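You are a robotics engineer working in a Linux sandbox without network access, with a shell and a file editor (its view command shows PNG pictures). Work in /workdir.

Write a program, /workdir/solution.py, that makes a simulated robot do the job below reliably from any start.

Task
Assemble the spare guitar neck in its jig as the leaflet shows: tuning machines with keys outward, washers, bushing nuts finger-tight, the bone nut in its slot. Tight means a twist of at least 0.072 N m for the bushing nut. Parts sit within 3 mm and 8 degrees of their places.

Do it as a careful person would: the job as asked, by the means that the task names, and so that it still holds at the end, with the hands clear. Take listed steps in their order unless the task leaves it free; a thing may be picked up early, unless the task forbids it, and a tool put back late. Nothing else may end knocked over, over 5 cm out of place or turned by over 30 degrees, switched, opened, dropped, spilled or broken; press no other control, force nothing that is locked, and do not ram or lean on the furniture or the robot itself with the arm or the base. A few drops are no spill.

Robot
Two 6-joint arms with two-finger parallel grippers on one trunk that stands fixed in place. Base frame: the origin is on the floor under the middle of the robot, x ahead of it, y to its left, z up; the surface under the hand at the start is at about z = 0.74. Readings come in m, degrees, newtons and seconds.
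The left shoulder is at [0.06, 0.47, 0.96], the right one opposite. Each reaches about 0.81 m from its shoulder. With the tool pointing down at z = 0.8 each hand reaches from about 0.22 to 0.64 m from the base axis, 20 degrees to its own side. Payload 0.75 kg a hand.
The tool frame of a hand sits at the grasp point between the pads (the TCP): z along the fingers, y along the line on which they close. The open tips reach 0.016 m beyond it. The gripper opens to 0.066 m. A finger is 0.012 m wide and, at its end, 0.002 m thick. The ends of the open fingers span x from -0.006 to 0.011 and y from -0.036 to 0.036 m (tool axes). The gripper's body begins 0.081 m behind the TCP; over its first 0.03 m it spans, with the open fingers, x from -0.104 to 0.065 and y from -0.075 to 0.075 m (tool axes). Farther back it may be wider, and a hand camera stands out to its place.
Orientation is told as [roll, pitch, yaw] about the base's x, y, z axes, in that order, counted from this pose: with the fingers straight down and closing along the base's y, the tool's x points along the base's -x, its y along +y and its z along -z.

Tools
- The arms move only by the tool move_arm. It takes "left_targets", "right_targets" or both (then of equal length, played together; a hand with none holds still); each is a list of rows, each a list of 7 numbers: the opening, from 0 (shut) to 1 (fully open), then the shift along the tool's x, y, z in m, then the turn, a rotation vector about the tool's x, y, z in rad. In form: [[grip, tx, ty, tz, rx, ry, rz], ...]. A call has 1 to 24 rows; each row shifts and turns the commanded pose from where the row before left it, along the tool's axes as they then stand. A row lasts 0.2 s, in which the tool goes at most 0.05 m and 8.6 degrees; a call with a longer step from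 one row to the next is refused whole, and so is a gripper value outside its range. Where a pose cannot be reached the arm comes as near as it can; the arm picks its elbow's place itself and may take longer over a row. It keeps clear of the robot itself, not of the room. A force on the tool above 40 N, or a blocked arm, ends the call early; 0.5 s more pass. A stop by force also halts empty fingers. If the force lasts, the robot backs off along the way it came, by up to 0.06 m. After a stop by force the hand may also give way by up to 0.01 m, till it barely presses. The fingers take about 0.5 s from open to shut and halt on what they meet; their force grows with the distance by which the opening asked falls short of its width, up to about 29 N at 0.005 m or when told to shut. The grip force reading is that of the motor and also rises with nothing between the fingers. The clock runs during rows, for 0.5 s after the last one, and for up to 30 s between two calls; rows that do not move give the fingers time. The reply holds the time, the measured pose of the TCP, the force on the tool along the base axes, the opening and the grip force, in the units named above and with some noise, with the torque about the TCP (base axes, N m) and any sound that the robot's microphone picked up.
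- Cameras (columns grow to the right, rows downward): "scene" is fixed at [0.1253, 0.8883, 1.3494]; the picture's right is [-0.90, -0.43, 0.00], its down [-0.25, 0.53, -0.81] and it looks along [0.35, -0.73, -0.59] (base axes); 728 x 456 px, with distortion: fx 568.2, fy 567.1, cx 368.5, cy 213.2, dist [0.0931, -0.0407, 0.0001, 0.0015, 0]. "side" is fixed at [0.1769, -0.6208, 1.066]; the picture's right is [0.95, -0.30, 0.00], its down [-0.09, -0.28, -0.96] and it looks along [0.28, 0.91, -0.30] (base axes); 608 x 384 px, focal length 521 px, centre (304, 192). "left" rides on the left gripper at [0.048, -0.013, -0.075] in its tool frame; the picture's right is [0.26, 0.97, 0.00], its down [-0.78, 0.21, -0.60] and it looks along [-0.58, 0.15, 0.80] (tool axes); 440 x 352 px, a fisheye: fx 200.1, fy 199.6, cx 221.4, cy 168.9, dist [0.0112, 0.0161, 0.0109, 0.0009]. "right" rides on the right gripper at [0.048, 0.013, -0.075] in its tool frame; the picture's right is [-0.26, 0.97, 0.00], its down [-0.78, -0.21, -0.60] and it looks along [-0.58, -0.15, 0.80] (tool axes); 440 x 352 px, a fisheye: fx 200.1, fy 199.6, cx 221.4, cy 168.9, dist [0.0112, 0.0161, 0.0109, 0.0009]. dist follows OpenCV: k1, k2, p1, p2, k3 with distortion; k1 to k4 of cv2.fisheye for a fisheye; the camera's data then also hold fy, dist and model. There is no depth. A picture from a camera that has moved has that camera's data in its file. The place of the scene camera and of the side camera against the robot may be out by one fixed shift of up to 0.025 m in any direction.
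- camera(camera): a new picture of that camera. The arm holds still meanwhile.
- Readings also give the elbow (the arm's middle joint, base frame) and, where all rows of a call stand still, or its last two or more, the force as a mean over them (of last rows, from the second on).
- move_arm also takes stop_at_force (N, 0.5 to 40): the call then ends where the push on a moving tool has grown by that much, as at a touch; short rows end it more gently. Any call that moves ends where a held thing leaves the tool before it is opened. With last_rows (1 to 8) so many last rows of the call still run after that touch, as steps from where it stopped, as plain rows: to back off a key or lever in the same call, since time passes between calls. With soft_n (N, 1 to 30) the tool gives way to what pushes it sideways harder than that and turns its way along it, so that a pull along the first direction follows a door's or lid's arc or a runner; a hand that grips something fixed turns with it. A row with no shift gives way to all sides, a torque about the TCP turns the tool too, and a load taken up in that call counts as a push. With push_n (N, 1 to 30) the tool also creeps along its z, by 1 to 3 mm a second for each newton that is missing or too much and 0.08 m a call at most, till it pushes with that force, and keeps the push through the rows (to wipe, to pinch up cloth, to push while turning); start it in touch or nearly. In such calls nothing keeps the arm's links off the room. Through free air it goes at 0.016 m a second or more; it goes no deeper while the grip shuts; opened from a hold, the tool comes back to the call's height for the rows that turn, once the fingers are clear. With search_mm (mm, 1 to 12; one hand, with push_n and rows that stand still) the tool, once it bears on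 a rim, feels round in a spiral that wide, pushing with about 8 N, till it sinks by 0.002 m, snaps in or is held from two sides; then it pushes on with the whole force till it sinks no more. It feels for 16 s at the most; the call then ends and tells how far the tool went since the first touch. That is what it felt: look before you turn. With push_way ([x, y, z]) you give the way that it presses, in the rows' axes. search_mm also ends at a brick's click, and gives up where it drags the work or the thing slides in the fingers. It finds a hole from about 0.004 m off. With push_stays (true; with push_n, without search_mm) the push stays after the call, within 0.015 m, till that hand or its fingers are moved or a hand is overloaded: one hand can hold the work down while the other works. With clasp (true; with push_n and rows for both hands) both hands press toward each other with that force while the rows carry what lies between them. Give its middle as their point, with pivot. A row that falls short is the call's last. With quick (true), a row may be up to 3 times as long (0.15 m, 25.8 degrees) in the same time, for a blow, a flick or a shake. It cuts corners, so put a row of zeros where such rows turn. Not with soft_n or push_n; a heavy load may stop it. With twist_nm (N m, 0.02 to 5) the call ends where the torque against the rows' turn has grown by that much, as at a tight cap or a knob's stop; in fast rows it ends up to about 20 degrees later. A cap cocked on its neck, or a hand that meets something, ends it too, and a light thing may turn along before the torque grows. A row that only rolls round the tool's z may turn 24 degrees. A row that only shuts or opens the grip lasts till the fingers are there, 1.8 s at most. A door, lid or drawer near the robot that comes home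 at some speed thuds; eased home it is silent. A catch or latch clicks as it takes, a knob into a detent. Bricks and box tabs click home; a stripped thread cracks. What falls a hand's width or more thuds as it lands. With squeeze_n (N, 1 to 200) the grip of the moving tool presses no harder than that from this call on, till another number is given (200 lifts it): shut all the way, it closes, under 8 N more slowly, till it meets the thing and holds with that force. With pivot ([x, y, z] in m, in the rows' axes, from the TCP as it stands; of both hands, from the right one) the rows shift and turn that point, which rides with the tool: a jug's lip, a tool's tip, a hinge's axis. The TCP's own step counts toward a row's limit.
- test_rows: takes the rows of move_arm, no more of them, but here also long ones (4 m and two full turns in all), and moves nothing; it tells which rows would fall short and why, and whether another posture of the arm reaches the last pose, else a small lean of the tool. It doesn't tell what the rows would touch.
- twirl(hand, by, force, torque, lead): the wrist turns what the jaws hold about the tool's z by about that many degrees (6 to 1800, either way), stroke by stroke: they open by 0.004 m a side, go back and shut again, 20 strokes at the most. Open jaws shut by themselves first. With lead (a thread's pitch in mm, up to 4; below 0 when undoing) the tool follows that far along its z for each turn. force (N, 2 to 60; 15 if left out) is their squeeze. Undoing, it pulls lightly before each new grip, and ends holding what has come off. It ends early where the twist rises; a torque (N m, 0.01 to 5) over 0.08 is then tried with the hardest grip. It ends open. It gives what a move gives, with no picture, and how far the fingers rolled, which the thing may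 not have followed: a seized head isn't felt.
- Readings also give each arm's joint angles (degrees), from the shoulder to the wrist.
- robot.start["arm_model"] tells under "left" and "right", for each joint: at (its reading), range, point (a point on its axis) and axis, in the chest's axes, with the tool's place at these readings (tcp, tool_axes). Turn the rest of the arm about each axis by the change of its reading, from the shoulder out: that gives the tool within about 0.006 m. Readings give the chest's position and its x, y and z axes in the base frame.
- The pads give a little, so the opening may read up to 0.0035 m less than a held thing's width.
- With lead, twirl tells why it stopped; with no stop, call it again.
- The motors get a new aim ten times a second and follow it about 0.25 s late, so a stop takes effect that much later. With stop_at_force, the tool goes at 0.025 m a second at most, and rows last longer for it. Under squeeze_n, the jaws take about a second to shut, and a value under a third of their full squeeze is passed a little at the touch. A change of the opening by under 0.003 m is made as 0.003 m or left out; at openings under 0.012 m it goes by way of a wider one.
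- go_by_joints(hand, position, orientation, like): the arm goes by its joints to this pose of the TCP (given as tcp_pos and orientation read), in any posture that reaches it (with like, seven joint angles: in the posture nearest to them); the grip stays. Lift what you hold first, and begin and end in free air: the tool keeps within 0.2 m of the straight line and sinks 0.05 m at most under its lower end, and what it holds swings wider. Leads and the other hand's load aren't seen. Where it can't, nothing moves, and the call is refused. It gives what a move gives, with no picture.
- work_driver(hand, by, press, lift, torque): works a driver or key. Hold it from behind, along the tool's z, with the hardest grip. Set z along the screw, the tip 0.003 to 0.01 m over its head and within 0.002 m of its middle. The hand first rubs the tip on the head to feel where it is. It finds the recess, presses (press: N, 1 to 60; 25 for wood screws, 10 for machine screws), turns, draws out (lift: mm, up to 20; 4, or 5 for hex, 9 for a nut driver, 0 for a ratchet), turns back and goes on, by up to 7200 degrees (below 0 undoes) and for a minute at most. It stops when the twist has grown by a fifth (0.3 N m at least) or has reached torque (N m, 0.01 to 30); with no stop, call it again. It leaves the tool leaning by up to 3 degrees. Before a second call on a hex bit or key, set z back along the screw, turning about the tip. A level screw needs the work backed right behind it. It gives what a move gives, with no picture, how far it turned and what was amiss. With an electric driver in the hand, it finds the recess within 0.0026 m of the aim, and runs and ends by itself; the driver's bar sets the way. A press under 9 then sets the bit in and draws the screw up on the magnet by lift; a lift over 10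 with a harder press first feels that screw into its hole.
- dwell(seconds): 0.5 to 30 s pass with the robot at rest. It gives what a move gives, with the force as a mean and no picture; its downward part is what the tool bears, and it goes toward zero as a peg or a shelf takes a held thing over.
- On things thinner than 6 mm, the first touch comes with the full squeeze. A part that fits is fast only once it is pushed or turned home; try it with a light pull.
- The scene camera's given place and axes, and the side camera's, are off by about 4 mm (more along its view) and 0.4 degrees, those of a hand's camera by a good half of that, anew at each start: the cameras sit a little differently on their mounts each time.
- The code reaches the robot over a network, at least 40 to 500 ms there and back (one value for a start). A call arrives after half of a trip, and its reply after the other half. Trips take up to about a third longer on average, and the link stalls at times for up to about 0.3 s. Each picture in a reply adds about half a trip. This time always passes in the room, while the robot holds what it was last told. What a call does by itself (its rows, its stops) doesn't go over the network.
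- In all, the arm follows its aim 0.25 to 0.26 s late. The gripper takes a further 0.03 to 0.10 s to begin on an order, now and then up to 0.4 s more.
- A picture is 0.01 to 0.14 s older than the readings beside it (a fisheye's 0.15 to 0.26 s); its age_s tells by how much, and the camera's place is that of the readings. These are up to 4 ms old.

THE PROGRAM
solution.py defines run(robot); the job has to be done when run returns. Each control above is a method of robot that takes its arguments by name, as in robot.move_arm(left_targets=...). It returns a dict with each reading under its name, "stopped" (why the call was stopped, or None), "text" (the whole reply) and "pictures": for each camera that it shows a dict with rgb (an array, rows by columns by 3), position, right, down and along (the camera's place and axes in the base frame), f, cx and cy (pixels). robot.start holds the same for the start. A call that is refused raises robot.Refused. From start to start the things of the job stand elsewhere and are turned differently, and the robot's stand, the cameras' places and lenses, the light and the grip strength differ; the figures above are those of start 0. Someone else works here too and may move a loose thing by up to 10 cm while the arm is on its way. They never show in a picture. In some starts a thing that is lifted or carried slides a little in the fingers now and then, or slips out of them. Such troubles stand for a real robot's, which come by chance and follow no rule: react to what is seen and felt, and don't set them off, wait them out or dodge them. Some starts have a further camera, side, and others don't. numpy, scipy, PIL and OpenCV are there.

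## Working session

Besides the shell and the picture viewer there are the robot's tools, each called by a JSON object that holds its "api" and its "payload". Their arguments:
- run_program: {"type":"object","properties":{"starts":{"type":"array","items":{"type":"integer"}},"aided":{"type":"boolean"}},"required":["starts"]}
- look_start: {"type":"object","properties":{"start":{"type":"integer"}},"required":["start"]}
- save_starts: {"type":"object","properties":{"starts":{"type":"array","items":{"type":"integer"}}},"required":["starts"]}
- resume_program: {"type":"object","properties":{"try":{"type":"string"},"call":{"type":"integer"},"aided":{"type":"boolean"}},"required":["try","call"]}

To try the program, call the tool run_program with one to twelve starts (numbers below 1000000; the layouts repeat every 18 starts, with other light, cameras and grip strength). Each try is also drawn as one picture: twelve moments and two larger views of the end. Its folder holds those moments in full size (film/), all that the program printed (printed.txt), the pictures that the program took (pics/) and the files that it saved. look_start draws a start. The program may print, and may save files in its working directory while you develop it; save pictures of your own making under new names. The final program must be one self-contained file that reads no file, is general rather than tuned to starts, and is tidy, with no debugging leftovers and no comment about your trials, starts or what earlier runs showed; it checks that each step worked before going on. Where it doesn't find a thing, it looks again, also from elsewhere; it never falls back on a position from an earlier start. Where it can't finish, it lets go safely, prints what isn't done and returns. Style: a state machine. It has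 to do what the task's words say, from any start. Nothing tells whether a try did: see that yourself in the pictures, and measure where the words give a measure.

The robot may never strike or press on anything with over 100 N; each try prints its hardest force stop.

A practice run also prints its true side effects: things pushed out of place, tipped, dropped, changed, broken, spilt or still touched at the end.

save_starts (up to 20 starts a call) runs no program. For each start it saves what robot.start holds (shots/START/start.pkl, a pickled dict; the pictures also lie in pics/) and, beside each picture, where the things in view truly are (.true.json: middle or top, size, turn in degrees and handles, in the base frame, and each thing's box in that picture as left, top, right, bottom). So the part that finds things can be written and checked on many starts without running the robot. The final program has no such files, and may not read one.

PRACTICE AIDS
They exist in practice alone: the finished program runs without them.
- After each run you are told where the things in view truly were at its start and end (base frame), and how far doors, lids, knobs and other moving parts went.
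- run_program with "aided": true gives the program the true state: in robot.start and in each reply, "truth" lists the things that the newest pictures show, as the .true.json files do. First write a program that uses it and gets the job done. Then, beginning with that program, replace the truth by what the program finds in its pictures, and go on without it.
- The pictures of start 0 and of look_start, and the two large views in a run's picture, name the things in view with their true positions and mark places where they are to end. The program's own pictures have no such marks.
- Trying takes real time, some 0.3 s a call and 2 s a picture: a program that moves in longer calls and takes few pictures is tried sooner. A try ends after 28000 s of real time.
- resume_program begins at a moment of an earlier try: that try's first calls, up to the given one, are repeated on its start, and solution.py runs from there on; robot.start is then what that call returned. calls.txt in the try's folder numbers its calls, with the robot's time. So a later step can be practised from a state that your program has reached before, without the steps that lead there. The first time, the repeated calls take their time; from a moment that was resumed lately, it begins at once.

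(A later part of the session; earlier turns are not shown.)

```bash
cd /workdir && ls && wc -l src/*.py
```

```text
build.py
dev
exp
pics
runs
shots
solution.py
src
start0
tmp
   224 src/a_geometry.py
   292 src/b_kit.py
   292 src/c_hand.py
   321 src/d_arm.py
   336 src/e_parts.py
   349 src/f_shop.py
   311 src/g_skills.py
   151 src/h_neck.py
   173 src/i_fasten.py
    61 src/j_bone.py
   136 src/k_survey.py
    90 src/l_finder.py
   129 src/m_job.py
  2865 total
```

```bash
cd /workdir && cat src/a_geometry.py src/b_kit.py
```

```text
"""Assemble the spare guitar neck in its jig.

Lengths are in millimetres and poses are 4 x 4 matrices. The world frame is the jig's: its origin lies on the
table under the middle of the pocket plate, y points to the heel's cradle and z up.
"""
import copy
import functools
import itertools

import cv2
import numpy as np
from scipy.optimize import linear_sum_assignment
from scipy.spatial.transform import Rotation

X, Y, Z = np.eye(3)


class Trouble(Exception):
    """A step did not work out; it may be tried again."""


class Stopped(Trouble):
    """The robot ended a move early."""


class Missing(Trouble):
    """No part of the kind that comes next is known."""


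# ---------------------------------------------------------------- poses

def shift(x=0.0, y=0.0, z=0.0):
    pose = np.eye(4)
    pose[:3, 3] = x, y, z
    return pose


def turn(axis, degrees):
    pose = np.eye(4)
    pose[:3, :3] = cv2.Rodrigues(np.radians(degrees) * np.asarray(axis, float))[0]
    return pose


def inverse(pose):
    result = np.eye(4)
    result[:3, :3] = pose[:3, :3].T
    result[:3, 3] = -pose[:3, 3] @ pose[:3, :3]
    return result


def carry(pose, points):
    return np.asarray(points, float) @ pose[:3, :3].T + pose[:3, 3]


def nudge(pose, step):
    """Shift a pose and turn it about its own origin; the six numbers are along the outer axes."""
    result = pose.copy()
    result[:3, :3] = cv2.Rodrigues(np.asarray(step[3:], float))[0] @ pose[:3, :3]
    result[:3, 3] += step[:3]
    return result


def step_between(start, end):
    """The step with which nudge takes start to end."""
    return np.r_[end[:3, 3] - start[:3, 3], Rotation.from_matrix(end[:3, :3] @ start[:3, :3].T).as_rotvec()]


def heading(pose):
    return np.degrees(np.arctan2(pose[1, 0], pose[0, 0]))


def tilt_of(pose):
    return np.degrees(np.arccos(np.clip(pose[2, 2], -1, 1)))


def wrap(degrees, period=360.0):
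    return (degrees + period / 2) % period - period / 2


def upright(x, y, z, yaw=0.0):
    return shift(x, y, z) @ turn(Z, yaw)


def pointing(yaw, lean):
    """A tool that points down and, by lean degrees, toward yaw. The fingers close across that way."""
    return turn(Z, yaw) @ turn(Y, 180 - lean)


def norm(vectors):
    return np.sqrt(np.einsum('...i,...i', vectors, vectors))


# ---------------------------------------------------------------- pictures

def sample(image, pixels, interpolation):
    flat = np.asarray(pixels, np.float32).reshape(-1, 2)
    padded = np.resize(flat, (-(-len(flat) // 512), 512, 2))
    values = cv2.remap(image, padded, None, interpolation, borderMode=cv2.BORDER_REPLICATE)
    return values.reshape(-1, 3)[:len(flat)].reshape(np.shape(pixels)[:-1] + (3,))


class Picture:
    """One picture with its lens and the pose of its camera."""

    def __init__(self, data):
        self.image = np.asarray(data['rgb'], np.float32)
        self.focal = np.array([data['f'], data.get('fy', data['f'])])
        self.centre = np.array([data['cx'], data['cy']]) - 0.5
        self.fisheye = data.get('model') == 'fisheye'
        self.distortion = [float(term) for term in data.get('dist', [0] * 5)]
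        self.pose = shift(*1000 * np.array(data['position']))
        self.pose[:3, :3] = Rotation.from_matrix(np.array([data['right'], data['down'], data['along']]).T).as_matrix()
        rows, columns = np.indices(self.image.shape[:2])
        self.clear = np.hypot(columns - self.centre[0], rows - self.centre[1]) < (
            1.11 * self.focal[0] if self.fisheye else np.inf)
        self.gain = self._gain()

    @property
    def eye(self):
        return self.pose[:3, 3]

    def _gain(self):
        """Logarithm of the exposure and colour cast, read off the pale table."""
        pixels = self.image[::3, ::3].reshape(-1, 3)
        logs = np.log(pixels + 8)
        warmth, light = logs[:, 0] - logs[:, 2], logs.mean(1)
        pale = (light > np.percentile(light, 60)) & (warmth > -0.1) & (warmth < 0.42) & (pixels.max(1) < 250)
        if pale.sum() < 100:
            return np.zeros(3)
        pale &= (warmth >= np.percentile(warmth[pale], 30)) & (light >= np.percentile(light[pale], 30))
        return np.median(logs[pale], 0) - COLOURS['table']

    def _bend(self, angle):
        k, square = self.distortion, angle * angle
        return 1 + square * (k[0] + square * (k[1] + square * (k[2] + square * k[3])))

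    def _pixels(self, x, y, z):
        if self.fisheye:
            radius = np.sqrt(x * x + y * y) + 1e-9
            angle = np.arctan2(radius, z)
            scale = angle * self._bend(angle) / radius
        else:
            x, y = (np.clip(value / np.maximum(z, 1e-6), -1, 1) for value in (x, y))
            scale = 1 + (x * x + y * y) * (self.distortion[0] + (x * x + y * y) * self.distortion[1])
        return np.stack([value * scale * float(focal) + float(centre)
                         for value, focal, centre in zip((x, y), self.focal, self.centre)], -1)

    def project(self, points, pose=None):
        return self._pixels(*np.moveaxis(carry(inverse(self.pose if pose is None else pose), points), -1, 0))

    def project_all(self, poses, points):
        """Pixels of a thing's points for each of many poses."""
        rows = np.float32(inverse(self.pose)[:3] @ poses).transpose(1, 0, 2)
        return self._pixels(*(rows[..., :3] @ np.float32(points.T) + rows[..., 3:]))

    def rays(self, pixels):
        """Directions of sight through pixels of a hand's camera."""
        flat = (np.asarray(pixels, float) - self.centre) / self.focal
        radius = norm(flat) + 1e-9
        angle = radius
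        for _ in range(5):
            angle = radius / self._bend(np.minimum(angle, 1.5))
        local = np.concatenate([flat * (np.sin(angle) / radius)[..., None], np.cos(angle)[..., None]], -1)
        return local @ self.pose[:3, :3].T

    def on_level(self, pixels, height):
        rays = self.rays(pixels)
        return self.eye + rays * ((height - self.eye[2]) / rays[..., 2:])

    def read(self, pixels):
        """Colours at pixels, in an array of their shape."""
        return np.maximum(sample(self.image, pixels, cv2.INTER_CUBIC), 0)

    @functools.lru_cache(6)
    def _tensor(self):
        logs = cv2.GaussianBlur(np.log(self.image + 30), (0, 0), 0.6)
        logs = cv2.resize(logs, None, fx=2, fy=2, interpolation=cv2.INTER_CUBIC)
        right, down = (cv2.Sobel(logs, -1, *order, scale=0.25) for order in ((1, 0), (0, 1)))
        return np.stack([(right * right).mean(2), (right * down).mean(2), (down * down).mean(2)], -1)

    def clutter(self):
        """How strongly edges run in all directions near each pixel, as they do on a small part."""
        tensor = cv2.GaussianBlur(cv2.resize(self._tensor(), None, fx=0.5, fy=0.5, interpolation=cv2.INTER_AREA), (0, 0), 3)
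        right, both, down = tensor.transpose(2, 0, 1)
        return np.sqrt(np.maximum((right + down) / 2 - np.hypot((right - down) / 2, both), 0))

    def view_of(self, points):
        """How well the picture shows these points: the nearer and the steeper, the better."""
        rays = self.eye - points
        return self.shows(self.project(points)) * (rays[..., 2] / norm(rays)) ** 6 * (200 / norm(rays)) ** 2

    def edges(self, pixels):
        """Products of the slopes of brightness at pixels: right by right, right by down and down by down."""
        return sample(self._tensor(), 2 * pixels + 0.5, cv2.INTER_LINEAR)

    def balance(self, colours):
        """Logarithms of colours, freed from exposure and cast."""
        return np.log(colours + 8) - self.gain

    def shows(self, pixels, border=3):
        height, width = self.clear.shape
        columns, rows = np.rint(pixels[..., 0]).astype(int), np.rint(pixels[..., 1]).astype(int)
        inside = (columns >= border) & (columns < width - border) & (rows >= border) & (rows < height - border)
        return inside & self.clear[np.clip(rows, 0, height - 1), np.clip(columns, 0, width - 1)]

    def gradient(self, points, normals, pose=None):
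        """How far the image of each point goes along its normal for a step of one mm along x, y and z."""
        pixels = self.project(points, pose)
        return np.stack([((self.project(points + 0.01 * axis, pose) - pixels) * normals).sum(-1) * 100
                         for axis in (X, Y, Z)], -1)


def colour_distance(logs, expected):
    """Squared distance of balanced colours, which forgives shade more than hue."""
    difference = logs - expected
    shade = difference.mean(-1)
    return ((difference - shade[..., None]) ** 2).sum(-1) / 0.16 ** 2 + (shade / 0.55) ** 2


def summit(values, index):
    """Where, between the samples, the peak near index lies in each row of values."""
    rows = np.arange(len(index))
    before, peak, after = values[rows, index - 1], values[rows, index], values[rows, index + 1]
    return index + np.clip(0.5 * (before - after) / np.minimum(before - 2 * peak + after, -1e-6), -1, 1)


# ---------------------------------------------------------------- the kit's shapes

COLOURS = {name: np.log(np.array(rgb) + 8.0) for name, rgb in dict(
    table=(215, 205, 180), jig=(135, 90, 60), board=(180, 120, 65), plate=(58, 84, 138), maple=(238, 192, 118),
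    rosewood=(78, 52, 46), felt=(36, 92, 52), plank=(125, 85, 45)).items()}

POSTS = [(x, y) for x in (23.0, -23.0) for y in (40.0, 0.0, -40.0)]
PLATE_TOP, POCKET_FLOOR, POCKET_HALF = 22.0, 19.4, 10.3
BOARD_TOP, PEG_SHOULDER, PEDESTAL = 7.7, 16.0, 15.3
REST_TOP = 22.0
HEAD_THICKNESS = 12.8
NECK_SEATED = shift(z=31.0)
SLOT, SLOT_FLOOR, LIP_TOP, FRETBOARD_TOP = (95.0, 100.3), 18.7, 21.9, 23.5


def pocket_pose(post):
    return upright(*post, POCKET_FLOOR, 0 if post[0] > 0 else 180)


def rectangle(x0, x1, y0, y1):
    return np.array([[x0, y0], [x1, y0], [x1, y1], [x0, y1]], float)


def circle(radius, count=12):
    angles = np.arange(count) * 2 * np.pi / count
    return radius * np.c_[np.cos(angles), np.sin(angles)]


class Prism:
    """An upright convex prism; a pit is one that is cut into the top of its host."""

    def __init__(self, outline, bottom, top, material=None, edges='', host=None):
        self.outline, self.bottom, self.top = np.asarray(outline, float), bottom, top
        self.material, self.host = material, host
        sides = np.roll(self.outline, -1, 0) - self.outline
        walls = np.c_[sides[:, 1], -sides[:, 0], np.zeros(len(sides))] / norm(sides)[:, None]
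        self.normals = np.r_[[Z, -Z], walls]
        self.levels = np.r_[top, -bottom, (walls[:, :2] * self.outline).sum(1)]
        self.upper, self.lower = (np.c_[self.outline, np.full(len(sides), level)] for level in (top, bottom))
        pairs = {'t': (self.upper, np.roll(self.upper, -1, 0)), 'b': (self.lower, np.roll(self.lower, -1, 0)),
                 'v': (self.lower, self.upper)}
        self.edges = [edge for kind in edges for edge in zip(*pairs[kind])]

    def crossing(self, eye, rays):
        """Distances at which each ray (a column) enters behind each face (a row), and those at which it leaves."""
        slope = self.normals @ rays.T + 1e-12
        distance = (self.levels - self.normals @ eye)[:, None] / slope
        return np.where(slope < 0, distance, -np.inf), np.where(slope >= 0, distance, np.inf)

    def distance(self, points):
        """How far these points lie outside, taken face by face."""
        return (self.normals @ points.T - self.levels[:, None]).max(0)


class Body:
    """A rigid thing made of prisms, with points strewn along the edges by which it is tracked.

    Its details are not tracked: they are obstacles and, if their material is named, surfaces that parts may lie on.
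    """

    def __init__(self, prisms, details=(), screws=()):
        self.prisms, self.screws, self.pose = prisms, screws, np.eye(4)
        self.solids = [prism for prism in prisms if prism.host is None] + list(details)
        self.corners = np.concatenate([np.r_[prism.lower, prism.upper] for prism in self.solids])
        self.lows = np.array([prism.lower.min(0) for prism in self.solids])
        self.highs = np.array([prism.upper.max(0) for prism in self.solids])
        self.radius = norm(self.corners).max()
        points, ways = [np.zeros((0, 3))], [np.zeros((0, 3))]
        for start, end in (edge for prism in prisms for edge in prism.edges):
            count = int(np.ceil(norm(end - start)))
            points.append(start + (end - start) * (np.arange(count)[:, None] + 0.5) / count)
            ways.append(np.tile((end - start) / count, (count, 1)))
        self.points, self.ways = np.concatenate(points), np.concatenate(ways)


def make_jig():
    plate = Prism(rectangle(-40, 40, -62, 62), 10, PLATE_TOP, 'plate', 'tbv')
    pocket = rectangle(-POCKET_HALF, POCKET_HALF, -POCKET_HALF, POCKET_HALF)
    return Body([Prism(rectangle(-42, 42, -79.8, 582.2), 0, 10, 'jig', 'tbv'), plate,
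                 Prism(rectangle(-40, 40, 511, 560.5), 10, 29.4, 'felt', 'tbv'),
                 Prism(rectangle(-40, -32.7, 511, 560.5), 29.4, 42.6, 'jig', 'tbv'),
                 Prism(rectangle(32.7, 40, 511, 560.5), 29.4, 42.6, 'jig', 'tbv')]
                + [Prism(pocket + post, POCKET_FLOOR, PLATE_TOP, 'plate', 'tb', plate) for post in POSTS],
                [Prism(rectangle(-41, 41, -79, 581), 10, 12, 'jig'), Prism(rectangle(-39, 39, 512, 560), 29, 31, 'felt')],
                [(x, y) for x in (-33, 33) for y in (90.2, 430.5)])


def make_board():
    """The parts board with its brass pins, its stepped pegs and the bone nut's pedestal."""
    rows = np.arange(-75, 106, 36)
    return Body([Prism(rectangle(-40, 40, -145, 145), 0, BOARD_TOP, 'board', 'tbv')],
                [Prism(circle(radius, 8) + (x, y), BOARD_TOP, top) for y in rows
                 for x, radius, top in ((-20, 2.3, 16), (20, 5.5, PEG_SHOULDER), (20, 3.3, 21))]
                + [Prism(rectangle(-9, 9, -118, -108), BOARD_TOP, 15)], [(0, -138.2), (0, 138.2)])


def make_neck():
    """The neck's origin lies under the headstock, in the middle of its six holes."""
    half = [(25.5, -83.4), (38.2, -66.2), (38.8, -15), (37.3, 57.8), (21.8, 89.8)]
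    head = Prism([(0, -90.2)] + half + [(-x, y) for x, y in half[::-1]], 0, HEAD_THICKNESS, 'maple', 'tb')
    fretboard = [(21, SLOT[1]), (27.7, 570.7), (-27.7, 570.7), (-21, SLOT[1])]
    shaft = [(21, 89.8)] + fretboard[1:3] + [(-21, 89.8)]
    return Body([head, Prism(fretboard, SLOT_FLOOR, FRETBOARD_TOP, 'rosewood', 't'), Prism(shaft, 6, SLOT_FLOOR, 'maple'),
                 Prism(rectangle(-21, 21, 91.5, SLOT[0]), SLOT_FLOOR, LIP_TOP, 'rosewood')])


def make_rest():
    return Body([Prism(rectangle(-33, 33, 60, 87), 0, REST_TOP, 'felt'),
                 Prism(rectangle(-33, 33, 510, 540), 0, REST_TOP, 'felt'),
                 Prism(rectangle(-21, 21, 85, 515), 0, 6, 'plank')])


def clearance(points, room, bodies, floor=-np.inf):
    """How much more room than they need the points have, up to 10 mm, from what of the bodies rises above a floor."""
    least, middle, margin = 10.0, points.mean(0), 10 + np.max(room)
    radius = norm(points - middle).max() + margin
    for body in bodies:
        if norm(body.pose[:3, 3] - middle) < radius + body.radius:
            local, up = carry(inverse(body.pose), points), body.pose[2]
            near = ((body.highs > local.min(0) - margin) & (body.lows < local.max(0) + margin)).all(1)
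            near &= np.maximum(body.lows * up[:3], body.highs * up[:3]).sum(1) + up[3] > floor
            for prism in itertools.compress(body.solids, near):
                least = min(least, (prism.distance(local) - room).min())
    return least


def trace(bodies, eye, rays):
    """Number of the face that each ray meets (0 for the table), its colour and its distance."""
    distance = np.where(rays[:, 2] < -1e-3, eye[2] / np.maximum(-rays[:, 2], 1e-3), np.inf)
    face, colour = np.zeros(len(rays), int), np.tile(COLOURS['table'], (len(rays), 1))
    numbers = {}
    for body in bodies:
        local_eye, local_rays = carry(inverse(body.pose), eye), rays @ body.pose[:3, :3]
        for prism in body.prisms:
            numbers[prism] = number = 32 * (len(numbers) + 1)
            if prism.host is None:
                entries, exits = prism.crossing(local_eye, local_rays)
                near = entries.max(0)
                met = (near < exits.min(0)) & (near > 0) & (near < distance)
                entry = entries[:, met].argmax(0)
                distance[met], face[met] = near[met], number + entry
                colour[met] = COLOURS[prism.material] - 0.45 * (entry[:, None] > 0)
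            else:
                over = np.flatnonzero(face == numbers[prism.host])
                entries, exits = prism.crossing(local_eye, local_rays[over])
                met = (entries.max(0) < exits.min(0)) & (entries.argmax(0) == 0)
                way_out = exits[:, met].argmin(0)
                face[over[met]] = number + way_out
                colour[over[met]] = COLOURS[prism.material] - 0.2 - 0.6 * (way_out[:, None] > 1)
    return face, colour, distance


def visible_edges(picture, bodies, spacing=5.0, room=3.0):
    """Points on the bodies' edges that the picture should show well, with the colours on either side."""
    points = np.concatenate([carry(body.pose, body.points) for body in bodies])
    ways = np.concatenate([body.ways @ body.pose[:3, :3].T for body in bodies])
    owner = np.concatenate([np.full(len(body.points), index) for index, body in enumerate(bodies)])
    pixels = picture.project(points)
    along = picture.project(points + ways) - pixels
    length = norm(along) + 1e-9
    chosen = np.diff(np.floor(np.cumsum(np.minimum(length, spacing)) / spacing), prepend=-1) > 0
    chosen &= picture.shows(pixels, 5)
    points, owner, pixels = points[chosen], owner[chosen], pixels[chosen]
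    normals = along[chosen, ::-1] / length[chosen, None] * [-1, 1]
    across = np.array([-room, -room / 2, -0.15, 0.15, room / 2, room])
    rays = picture.rays(pixels[:, None] + across[:, None] * normals[:, None]).reshape(-1, 3)
    face, colour, distance = trace(bodies, picture.eye, rays)
    face, colour, distance = face.reshape(-1, 6), colour.reshape(-1, 6, 3), distance.reshape(-1, 6)
    good = (face[:, :3] == face[:, 2:3]).all(1) & (face[:, 3:] == face[:, 3:4]).all(1) & (face[:, 2] != face[:, 3])
    good &= np.abs(colour[:, 1] - colour[:, 4]).max(1) > 0.1
    good &= np.abs(distance[:, 2:4].min(1) - norm(points - picture.eye)) < 5
    return points[good], owner[good], pixels[good], normals[good], colour[good, 1], colour[good, 4]


def match_edges(picture, pixels, normals, before, after, reach):
    """How far along its normal each edge is found, and how much that is to be trusted."""
    across = np.arange(-reach - 3, reach + 3.01, 0.5)
    line = pixels[:, None] + across[:, None] * normals[:, None]
    sideways = 1.5 * (normals[:, ::-1] * [1, -1])[:, None]
    profile = (picture.read(line - sideways) + picture.read(line) + picture.read(line + sideways)) / 3
    logs = picture.balance(profile)

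    def mean(values, offsets):
        return sum(values[:, 6 + offset:len(across) - 6 + offset] for offset in offsets) / len(offsets)

    first, second = mean(logs, (-5, -4, -3)), mean(logs, (3, 4, 5))
    likeness = np.exp(-0.25 * (colour_distance(first, before[:, None]) + colour_distance(second, after[:, None])))
    change = (after - before)[:, None]
    likeness *= np.clip(((second - first) * change).sum(2) / (change ** 2).sum(2) / 0.6, 0, 1)
    way = np.exp(after) - np.exp(before)
    slope = ((mean(profile, (1, 2)) - mean(profile, (-2, -1))) * (way / norm(way)[:, None])[:, None]).sum(2)
    inner, places = slope[:, 1:-1], across[7:-7]
    peaks = (inner > slope[:, :-2]) & (inner >= slope[:, 2:]) & (inner > 4)
    score = peaks * likeness[:, 1:-1] * np.sqrt(np.maximum(inner, 0)) * np.exp(-0.5 * (places / (0.8 * reach)) ** 2)
    best, rows = score.argmax(1) + 1, np.arange(len(pixels))
    trust = np.minimum(1, 2 * likeness[rows, best]) * np.clip(slope[rows, best] / 25, 0.1, 1)
    trust *= (score.max(1) > 0) & (likeness[rows, best] > 0.12)
    return across[6] + 0.5 * summit(slope, best), trust


def align(picture, bodies, covariance):
    """Move the camera and the bodies, whose steps have this covariance, till their edges lie on the picture's.

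    Returns the steps, the information that the picture gave on them and the share of each body's edges that fit.
    """
    starts = [picture.pose] + [body.pose for body in bodies]
    prior = np.linalg.inv(covariance + 1e-12 * np.eye(len(covariance)))
    steps, reach, rounds = np.zeros(len(prior)), None, 0
    while rounds < 2:
        points, owner, pixels, normals, before, after = visible_edges(picture, bodies)
        if len(points) < 12:
            return steps, 0 * prior, [(0, 0)] * len(bodies)
        slope = picture.gradient(points, normals)
        jacobian = np.hstack([-slope, -np.cross(points - picture.eye, slope)]
                             + [np.c_[slope, np.cross(points - body.pose[:3, 3], slope)] * (owner == index)[:, None]
                                for index, body in enumerate(bodies)])
        spread = np.percentile(np.sqrt(((jacobian @ covariance) * jacobian).sum(1)), 90)
        reach = np.clip(round(3 * spread), 3, 30) if reach is None else max(round(0.6 * reach), 3)
        rounds += reach == 3
        found, trust = match_edges(picture, pixels, normals, before, after, reach)
        change = np.zeros(len(prior))
        for scale in np.geomspace(reach, max(0.5, reach / 6), 8):
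            weights = trust / (1 + ((found - jacobian @ change) / scale) ** 2) ** 2 / scale ** 2
            information = jacobian.T @ (jacobian * weights[:, None])
            change = np.linalg.solve(information + prior, jacobian.T @ (weights * found) - prior @ steps)
        steps = steps + change
        for index, thing in enumerate([picture] + bodies):
            thing.pose = nudge(starts[index], steps[6 * index:6 * index + 6])
    fits = (trust > 0) & (np.abs(found - jacobian @ change) < 0.8)
    return steps, information, [(fits[owner == index].sum(), (owner == index).sum()) for index in range(len(bodies))]


def likeness_map(pictures, points, material):
    """How much the pictures show a material's colour at these points."""
    sums, weights = 0.3 * 0.02, 0.02
    for picture in pictures:
        pixels = picture.project(points)
        weight = picture.view_of(points) if picture.fisheye else picture.shows(pixels)
        sums = sums + weight * np.exp(-0.25 * colour_distance(picture.balance(picture.read(pixels)), COLOURS[material]))
        weights = weights + weight
    return (sums / weights).astype(np.float32)


def table_grid(area, cell):
    return np.stack(np.meshgrid(np.arange(area[0], area[1], cell), np.arange(area[2], area[3], cell), [0.0],
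                                indexing='ij'), -1)[:, :, 0]


def search_body(pictures, body, level, area, yaws, taken=(), cell=4.0):
    """Slide and turn the colours of a body's top faces over the pictures, past the places that other bodies take.

    Returns the score and the pose of the best place.
    """
    grid = table_grid(area, cell)
    solids = sorted((prism for prism in body.prisms if prism.host is None and prism.edges), key=lambda prism: prism.top)
    free = surface(grid, taken) == 0
    layers = [likeness_map(pictures, grid, 'table')]
    layers += [likeness_map(pictures, grid + (level + prism.top) * Z, prism.material) * free for prism in solids]
    corners = np.concatenate([prism.upper for prism in solids])
    middle = (corners.min(0) + corners.max(0)) / 2 * [1, 1, 0]

    def best_place(yaw):
        pose = turn(Z, yaw) @ shift(*-middle)
        half = np.ceil(np.abs(carry(pose, corners)[:, :2]).max(0) / cell).astype(int) + 4
        labels = np.zeros(2 * half + 1, np.uint8)
        for index, prism in enumerate(solids):
            outline = np.rint(16 * (carry(pose, prism.upper)[:, :2] / cell + half)[:, ::-1]).astype(np.int32)
            cv2.fillConvexPoly(labels, outline, index + 1, shift=4)
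        masks = [(labels == 0) & (cv2.dilate(labels, np.ones((7, 7))) > 0)]
        masks += [labels == index + 1 for index in range(len(solids))]
        shares, score = np.sqrt([mask.sum() for mask in masks]), 1.0
        for layer, mask, share in zip(layers, masks, shares):
            mean = cv2.filter2D(layer, -1, mask.astype(np.float32) / max(share ** 2, 1), borderType=cv2.BORDER_CONSTANT)
            score = score * (np.maximum(mean, 0) + 0.02) ** (share / shares.sum())
        return float(score.max()), shift(*grid[np.unravel_index(score.argmax(), score.shape)] + level * Z) @ pose

    rough = max(map(best_place, yaws), key=lambda entry: entry[0])
    return max(map(best_place, heading(rough[1]) + np.arange(-3, 3.1, 0.5)), key=lambda entry: entry[0])


def surface(points, bodies):
    """Height of the bodies' tops, or of the table, under these points."""
    heights = np.zeros(np.shape(points)[:-1])
    for body in bodies:
        local = carry(inverse(body.pose), points)
        for prism in body.solids:
            if prism.material:
                inside = (local @ prism.normals[2:].T - prism.levels[2:]).max(-1) < 0
                heights = np.maximum(heights, inside * (body.pose[2, 3] + prism.top))
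    return heights
```

```bash
cd /workdir && cat src/c_hand.py
```

```text
# ---------------------------------------------------------------- the arms' and hands' build

SIDES, TABLE_HEIGHT = {'left': -1, 'right': 1}, 740.0
UPPER_ARM, FOREARM, HAND_LENGTH = np.array([60.0, 0.0, 300.0]), 300.0, 199.5
JOINT_RANGE = np.radians([(-170, 170), (-100, 68), (20, 155), (-80, 80), (17, 118), (-164, 164)])
FULL_OPENING = 66.0
TIP_Z, TIP_X = 15.8, (-1.5, 8.3)
TIP, TIP_CORNERS = np.array([np.mean(TIP_X), 0.0, TIP_Z]), [(x, 0.0, TIP_Z) for x in TIP_X]
HAND_CORNERS = np.array([(-104, 0, -81), (65, 0, -81), (0, -75, -81), (0, 75, -81), (0, 0, 0)], float)
DOWN = pointing(0, 0)


def shoulder(side):
    return np.array([60.0, -470.0 * SIDES[side], 960.0])


def links(side, joints):
    """Poses of the six links in the base frame, each with its origin on its joint's axis."""
    angles = np.degrees(joints)
    frames = [shift(*shoulder(side)) @ turn(Z, angles[0])]
    for offset, axis, angle in zip((0 * Z, UPPER_ARM, FOREARM * Z, 0 * Z, 0 * Z), (Y, Y, Z, Y, Z), angles[1:]):
        frames.append(frames[-1] @ shift(*offset) @ turn(axis, angle))
    return frames


def forward(side, joints):
    return links(side, joints)[-1] @ shift(z=HAND_LENGTH)


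def backward(side, pose):
    """Joint angles for a tool pose in the base frame, with the arm stretched out where it is too far."""
    wrist = pose[:3, 3] - HAND_LENGTH * pose[:3, 2] - shoulder(side)
    upper, crook = norm(UPPER_ARM), np.arctan2(UPPER_ARM[0], UPPER_ARM[2])
    bend = np.arccos(np.clip((wrist @ wrist - upper ** 2 - FOREARM ** 2) / (2 * upper * FOREARM), -1, 1))
    swing = np.arctan2(wrist[1], wrist[0])
    lift = np.arctan2(norm(wrist[:2]), wrist[2]) - np.arctan2(FOREARM * np.sin(bend), upper + FOREARM * np.cos(bend))
    rest = (turn(Z, np.degrees(swing)) @ turn(Y, np.degrees(lift + bend)))[:3, :3].T @ pose[:3, :3]
    return np.array([swing, lift - crook, bend + crook, np.arctan2(rest[1, 2], rest[0, 2]),
                     np.arccos(np.clip(rest[2, 2], -1, 1)), np.arctan2(rest[2, 1], -rest[2, 0])])


def weight_torques(side, joints, load):
    """What the arm's own weight and a load in kg put on each joint, in N m."""
    frames = links(side, joints)
    masses = [(1, 0.8, 0.65 * UPPER_ARM), (2, 0.75, 0.55 * FOREARM * Z), (5, 0.9, np.array([-10.0, 0, 80])),
              (5, load, HAND_LENGTH * Z)]
    torques = np.zeros(6)
    for link, mass, centre in masses:
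        place = carry(frames[link], centre)
        for joint in range(1, link + 1):
            lever, axis = place - frames[joint][:3, 3], frames[joint][:3, 2 if joint in (3, 5) else 1]
            torques[joint] += 9.81e-3 * mass * (lever[0] * axis[1] - lever[1] * axis[0])
    return torques


def finger_point(sign, opening, depth, front, outer):
    """A point on one of a finger's four long edges, depth behind its tip, in tool axes."""
    depth = np.asarray(depth, float)
    x = TIP_X[1] + 0.197 * depth if front else TIP_X[0] - 0.36 * depth
    y = opening / 2 + (2 + 0.44 * depth if outer else 0.1 * depth)
    return np.stack([x, sign * y, TIP_Z - depth], -1)


def finger_outline(opening):
    """Points along the fingers' outline as the hand's own camera sees it, and directions that keep the finger on the right."""
    points, ways = [], []
    share = np.linspace(0.12, 0.88, 12)[:, None]
    for sign in (-1, 1):
        for start, end in ((finger_point(sign, opening, 0, True, False), finger_point(sign, opening, 0, False, False)),
                           finger_point(sign, opening, (0, 45), False, False),
                           finger_point(sign, opening, (22, 0), True, True)):
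            points.append(start + (end - start) * share)
            ways.append(np.tile(sign * (start - end) / norm(end - start), (len(share), 1)))
    return np.concatenate(points), np.concatenate(ways)


def hide_fingers(picture, tool, opening):
    """Mark the part of a hand's picture that its own fingers cover."""
    covered = np.zeros(picture.clear.shape, np.uint8)
    for sign in (-1, 1):
        wedge = np.concatenate([finger_point(sign, opening, np.linspace(0, 100, 12), front, outer)
                                for front in (True, False) for outer in (True, False)])
        knuckle = [(x, sign * (opening / 2 + y), z) for x, z in ((20, -32), (24, -40), (24, -90)) for y in (4, 18, 30)]
        for points in (wedge[wedge[:, 2] > -35], wedge[wedge[:, 2] < -25], knuckle):
            pixels = np.rint(picture.project(carry(tool, points))).astype(np.int32)
            cv2.fillConvexPoly(covered, cv2.convexHull(pixels), 1)
    picture.clear &= cv2.dilate(covered, np.ones((5, 5))) == 0


@functools.lru_cache(64)
def hand_points(side, opening):
    """Points on the outside of the hand, in tool axes, and the room that each needs."""
    depths = np.r_[0:16:2, 16:100:5]
    points = [finger_point(sign, opening, depths, front, outer) * share
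              + finger_point(sign, opening, depths, not front, outer) * (1 - share)
              for sign in (-1, 1) for outer in (True, False) for front, share in ((True, 1), (True, 0.5), (False, 1))]
    lens = 13 * SIDES[side]
    for x, y, z in (((20, 30), (-opening / 2 - 32, opening / 2 + 32), (-60, -30)), ((-25, 25), (-75, 75), (-125, -81)),
                    ((-104, -55), (-24, 24), (-125, -81)), ((33, 65), (lens - 17, lens + 17), (-105, -70))):
        ticks = [np.linspace(low, high, int((high - low) / 9) + 2) for low, high in (x, y, z)]
        box = np.stack(np.meshgrid(*ticks), -1).reshape(-1, 3)
        points.append(box[((box == box.min(0)) | (box == box.max(0))).any(1)])
    points = np.concatenate(points)
    return points, np.clip((TIP_Z - points[:, 2]) / 12, 0, 6)


# ---------------------------------------------------------------- where the hands truly are

class Calibration:
    """Kalman filter for the errors of both arms and for the poses of the things that are tracked.

    Each arm has offsets and sag at its joints, a shifted base, a shifted camera and a small local error, which
    fades as the arm goes away from where it last took a picture.
    """

    OFFSET, SAG, BASE, MOUNT, LOCAL = (slice(6 * index, 6 * index + 6) for index in range(5))
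    SPREAD = np.r_[np.radians([0.4, 0.7, 0.7, 1.2, 2.5, 3.5]), np.radians([1e-3, 0.05, 0.1, 0.5, 0.5, 0.5]),
                   6, 3, 3, np.radians([0.3, 0.3, 0.3]), 2.5, 2.5, 2.5, np.radians([0.25, 0.25, 0.25]),
                   0.35, 0.35, 0.35, np.radians([0.09, 0.09, 0.09])]

    def __init__(self, start, bodies):
        self.bodies, self.base = bodies, shift(z=-TABLE_HEIGHT)
        self.errors = {side: np.zeros(30) for side in SIDES}
        self.rows = {'left': slice(0, 30), 'right': slice(30, 60)}
        self.last_look = {side: np.zeros(6) for side in SIDES}
        self.loads = {side: 0.0 for side in SIDES}
        self.mounts = {side: inverse(read_pose(start, side)) @ Picture(start['pictures'][side]).pose for side in SIDES}
        self.covariance = np.diag(np.r_[self.SPREAD, self.SPREAD, np.zeros(6 * len(bodies))] ** 2)

    def set_origin(self, origin):
        """Make a pose that is roughly known in the base frame the origin of the world."""
        self.base = inverse(origin)
        for axis, spread in ((0, 30), (1, 30), (2, 5), (5, np.radians(5))):
            common = np.zeros(len(self.covariance))
            for side in SIDES:
                step = spread * np.eye(6)[axis]
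                common[self.rows[side]][self.BASE] = step + np.r_[np.cross(step[3:], self._root(side)[:3, 3]), 0, 0, 0]
            self.covariance += np.outer(common, common)

    def loosen(self, body, spread):
        """Forget what was learnt of a body's pose; it is now known to this spread in mm and degrees."""
        rows = 60 + 6 * self.bodies.index(body) + np.arange(6)
        self.covariance[rows], self.covariance[:, rows] = 0, 0
        self.covariance[rows, rows] = np.r_[spread[:3], np.radians(spread[3:])] ** 2

    def shoulder(self, side):
        return self._root(side)[:3, 3] + self.errors[side][self.BASE][:3]

    def _root(self, side):
        return self.base @ shift(*shoulder(side))

    def _stand(self, side, errors):
        return nudge(self._root(side), errors[self.BASE]) @ shift(*-shoulder(side))

    def to_base(self, side):
        return inverse(self._stand(side, self.errors[side]))

    def torques(self, side, joints):
        return weight_torques(side, joints, self.loads[side])

    def _fading(self, side, joints):
        return np.exp(-norm(joints - self.last_look[side]) / 0.6)

    def tool(self, side, joints, errors=None, torques=None):
        """True pose of the tool when the joints read thus."""
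        errors = self.errors[side] if errors is None else errors
        torques = self.torques(side, joints) if torques is None else torques
        true_joints = joints + errors[self.OFFSET] + errors[self.SAG] * torques
        return nudge(self._stand(side, errors) @ forward(side, true_joints),
                     errors[self.LOCAL] * self._fading(side, joints))

    def joints(self, side, pose, exact=True):
        """What the joints read when the tool truly has this pose."""
        errors, to_base = self.errors[side], self.to_base(side)
        joints = backward(side, to_base @ pose) - errors[self.OFFSET]
        if exact:
            sag = errors[self.SAG] * self.torques(side, joints)
            local = errors[self.LOCAL] * self._fading(side, joints - sag)
            joints = backward(side, to_base @ nudge(pose, -local)) - errors[self.OFFSET] - sag
        return joints

    def mount(self, side, errors=None):
        return nudge(self.mounts[side], (self.errors[side] if errors is None else errors)[self.MOUNT])

    def camera(self, side, joints, errors=None, torques=None):
        return self.tool(side, joints, errors, torques) @ self.mount(side, errors)

    def _camera_jacobian(self, side, joints):
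        torques = self.torques(side, joints)
        now = self.camera(side, joints, None, torques)
        jacobian = np.zeros((6, len(self.covariance)))
        for index, step in enumerate(np.diag(1e-3 * self.SPREAD)):
            moved = self.camera(side, joints, self.errors[side] + step, torques)
            jacobian[:, self.rows[side].start + index] = step_between(now, moved) / step[index]
        return jacobian

    def _correct(self, change):
        for side in SIDES:
            self.errors[side] = self.errors[side] + change[self.rows[side]]

    def _sharpen(self, jacobian, information):
        across = self.covariance @ jacobian.T
        gain = np.linalg.solve(np.eye(len(jacobian)) + information @ jacobian @ across, information)
        self.covariance = self.covariance - across @ gain @ across.T
        self.covariance = (self.covariance + self.covariance.T) / 2

    def _arrive(self, side, joints):
        """Let the local error fade on the way to a new picture."""
        rows = np.arange(len(self.covariance))[self.rows[side]][self.LOCAL]
        fading = 0.97 * self._fading(side, joints)
        self.errors[side][self.LOCAL] *= fading
        self.covariance[rows] *= fading
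        self.covariance[:, rows] *= fading
        self.covariance[rows, rows] += (1 - fading ** 2) * self.SPREAD[self.LOCAL] ** 2
        self.last_look[side] = joints

    def absorb_points(self, picture, points, pixels, spread):
        """Learn from points of the world that a hand's picture shows at these pixels."""
        side, joints = picture.side, picture.joints
        self._arrive(side, joints)
        camera = self._camera_jacobian(side, joints)
        picture.pose = self.camera(side, joints)
        slopes = np.concatenate([picture.gradient(points, axis) for axis in np.eye(2)])
        levers = np.tile(points - picture.eye, (2, 1))
        jacobian = -np.c_[slopes, np.cross(levers, slopes)] @ camera
        self._sharpen(jacobian, np.eye(len(jacobian)) / spread ** 2)
        self._correct(self.covariance @ jacobian.T @ (pixels - picture.project(points)).T.ravel() / spread ** 2)
        picture.pose = self.camera(side, joints)

    def absorb_edges(self, picture, bodies):
        """Learn from the edges of these bodies in a hand's picture. Returns how many fit and were due, by body."""
        side, joints = picture.side, picture.joints
        self._arrive(side, joints)
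        identity = np.eye(len(self.covariance))
        jacobian = np.concatenate([self._camera_jacobian(side, joints)]
                                  + [identity[60 + 6 * self.bodies.index(body):][:6] for body in bodies])
        covariance = jacobian @ self.covariance @ jacobian.T + 1e-12 * np.eye(len(jacobian))
        picture.pose, starts = self.camera(side, joints), [body.pose for body in bodies]
        steps, information, fits = align(picture, bodies, covariance)
        fitting, due = np.sum(fits, 0)
        if fitting < max(25, 0.35 * due):
            for body, start in zip(bodies, starts):
                body.pose = start
            picture.pose = self.camera(side, joints)
            return {}
        gain = self.covariance @ jacobian.T @ np.linalg.inv(covariance)
        self._correct(gain @ steps)
        for _ in range(2):
            self._correct(gain[:, :6] @ step_between(self.camera(side, joints), picture.pose))
        self._sharpen(jacobian, information / 4)
        return dict(zip(bodies, fits))

    def absorb_fingers(self, side, views):
        """Learn how the camera sits against the fingers from pictures of them."""
        mount, prior = self.mount(side), np.diag(self.SPREAD[self.MOUNT] ** -2.0)
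        steps = np.zeros(6)
        for reach in (12, 8, 5, 3, 2, 2):
            pose, rows, found = nudge(mount, steps), [], []
            for picture in views:
                points, ways = finger_outline(picture.opening)
                pixels = picture.project(points, pose)
                along = picture.project(points + 0.1 * ways, pose) - pixels
                normals = along[:, ::-1] * [-1, 1] / norm(along)[:, None]
                across = np.arange(-reach - 1, reach + 1.01, 0.25)
                light = picture.read(pixels[:, None] + across[:, None] * normals[:, None]).mean(2)
                slope = (light[:, :-6] - light[:, 6:]) * (light[:, 6:] < 110)
                best = slope[:, 1:-1].argmax(1) + 1
                sharp = slope.max(1) > 30
                gradient = picture.gradient(points, normals, pose)
                rows.append(-np.c_[gradient, np.cross(points - pose[:3, 3], gradient)][sharp])
                found.append((across[3] + 0.25 * summit(slope, best))[sharp])
            rows, found, change = np.concatenate(rows), np.concatenate(found), np.zeros(6)
            for scale in np.geomspace(reach, reach / 5, 6):
                weights = 1 / (1 + ((found - rows @ change) / scale) ** 2) ** 2 / scale ** 2
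                information = rows.T @ (rows * weights[:, None])
                change = np.linalg.solve(information + prior, rows.T @ (weights * found) - prior @ steps)
            steps = steps + change
        if (np.abs(found - rows @ change) < 0.5).sum() < 25 * len(views):
            return False
        jacobian = np.eye(len(self.covariance))[self.rows[side]][self.MOUNT]
        across = self.covariance @ jacobian.T
        self._correct(across @ np.linalg.solve(jacobian @ across, steps))
        self._sharpen(jacobian, information / (2 * len(views)))
        return True


def read_pose(reply, side):
    pose = shift(*1000 * np.array(reply[side + '_tcp_pos']))
    pose[:3, :3] = Rotation.from_euler('xyz', reply[side + '_orientation'], degrees=True).as_matrix() @ DOWN[:3, :3]
    return pose
```

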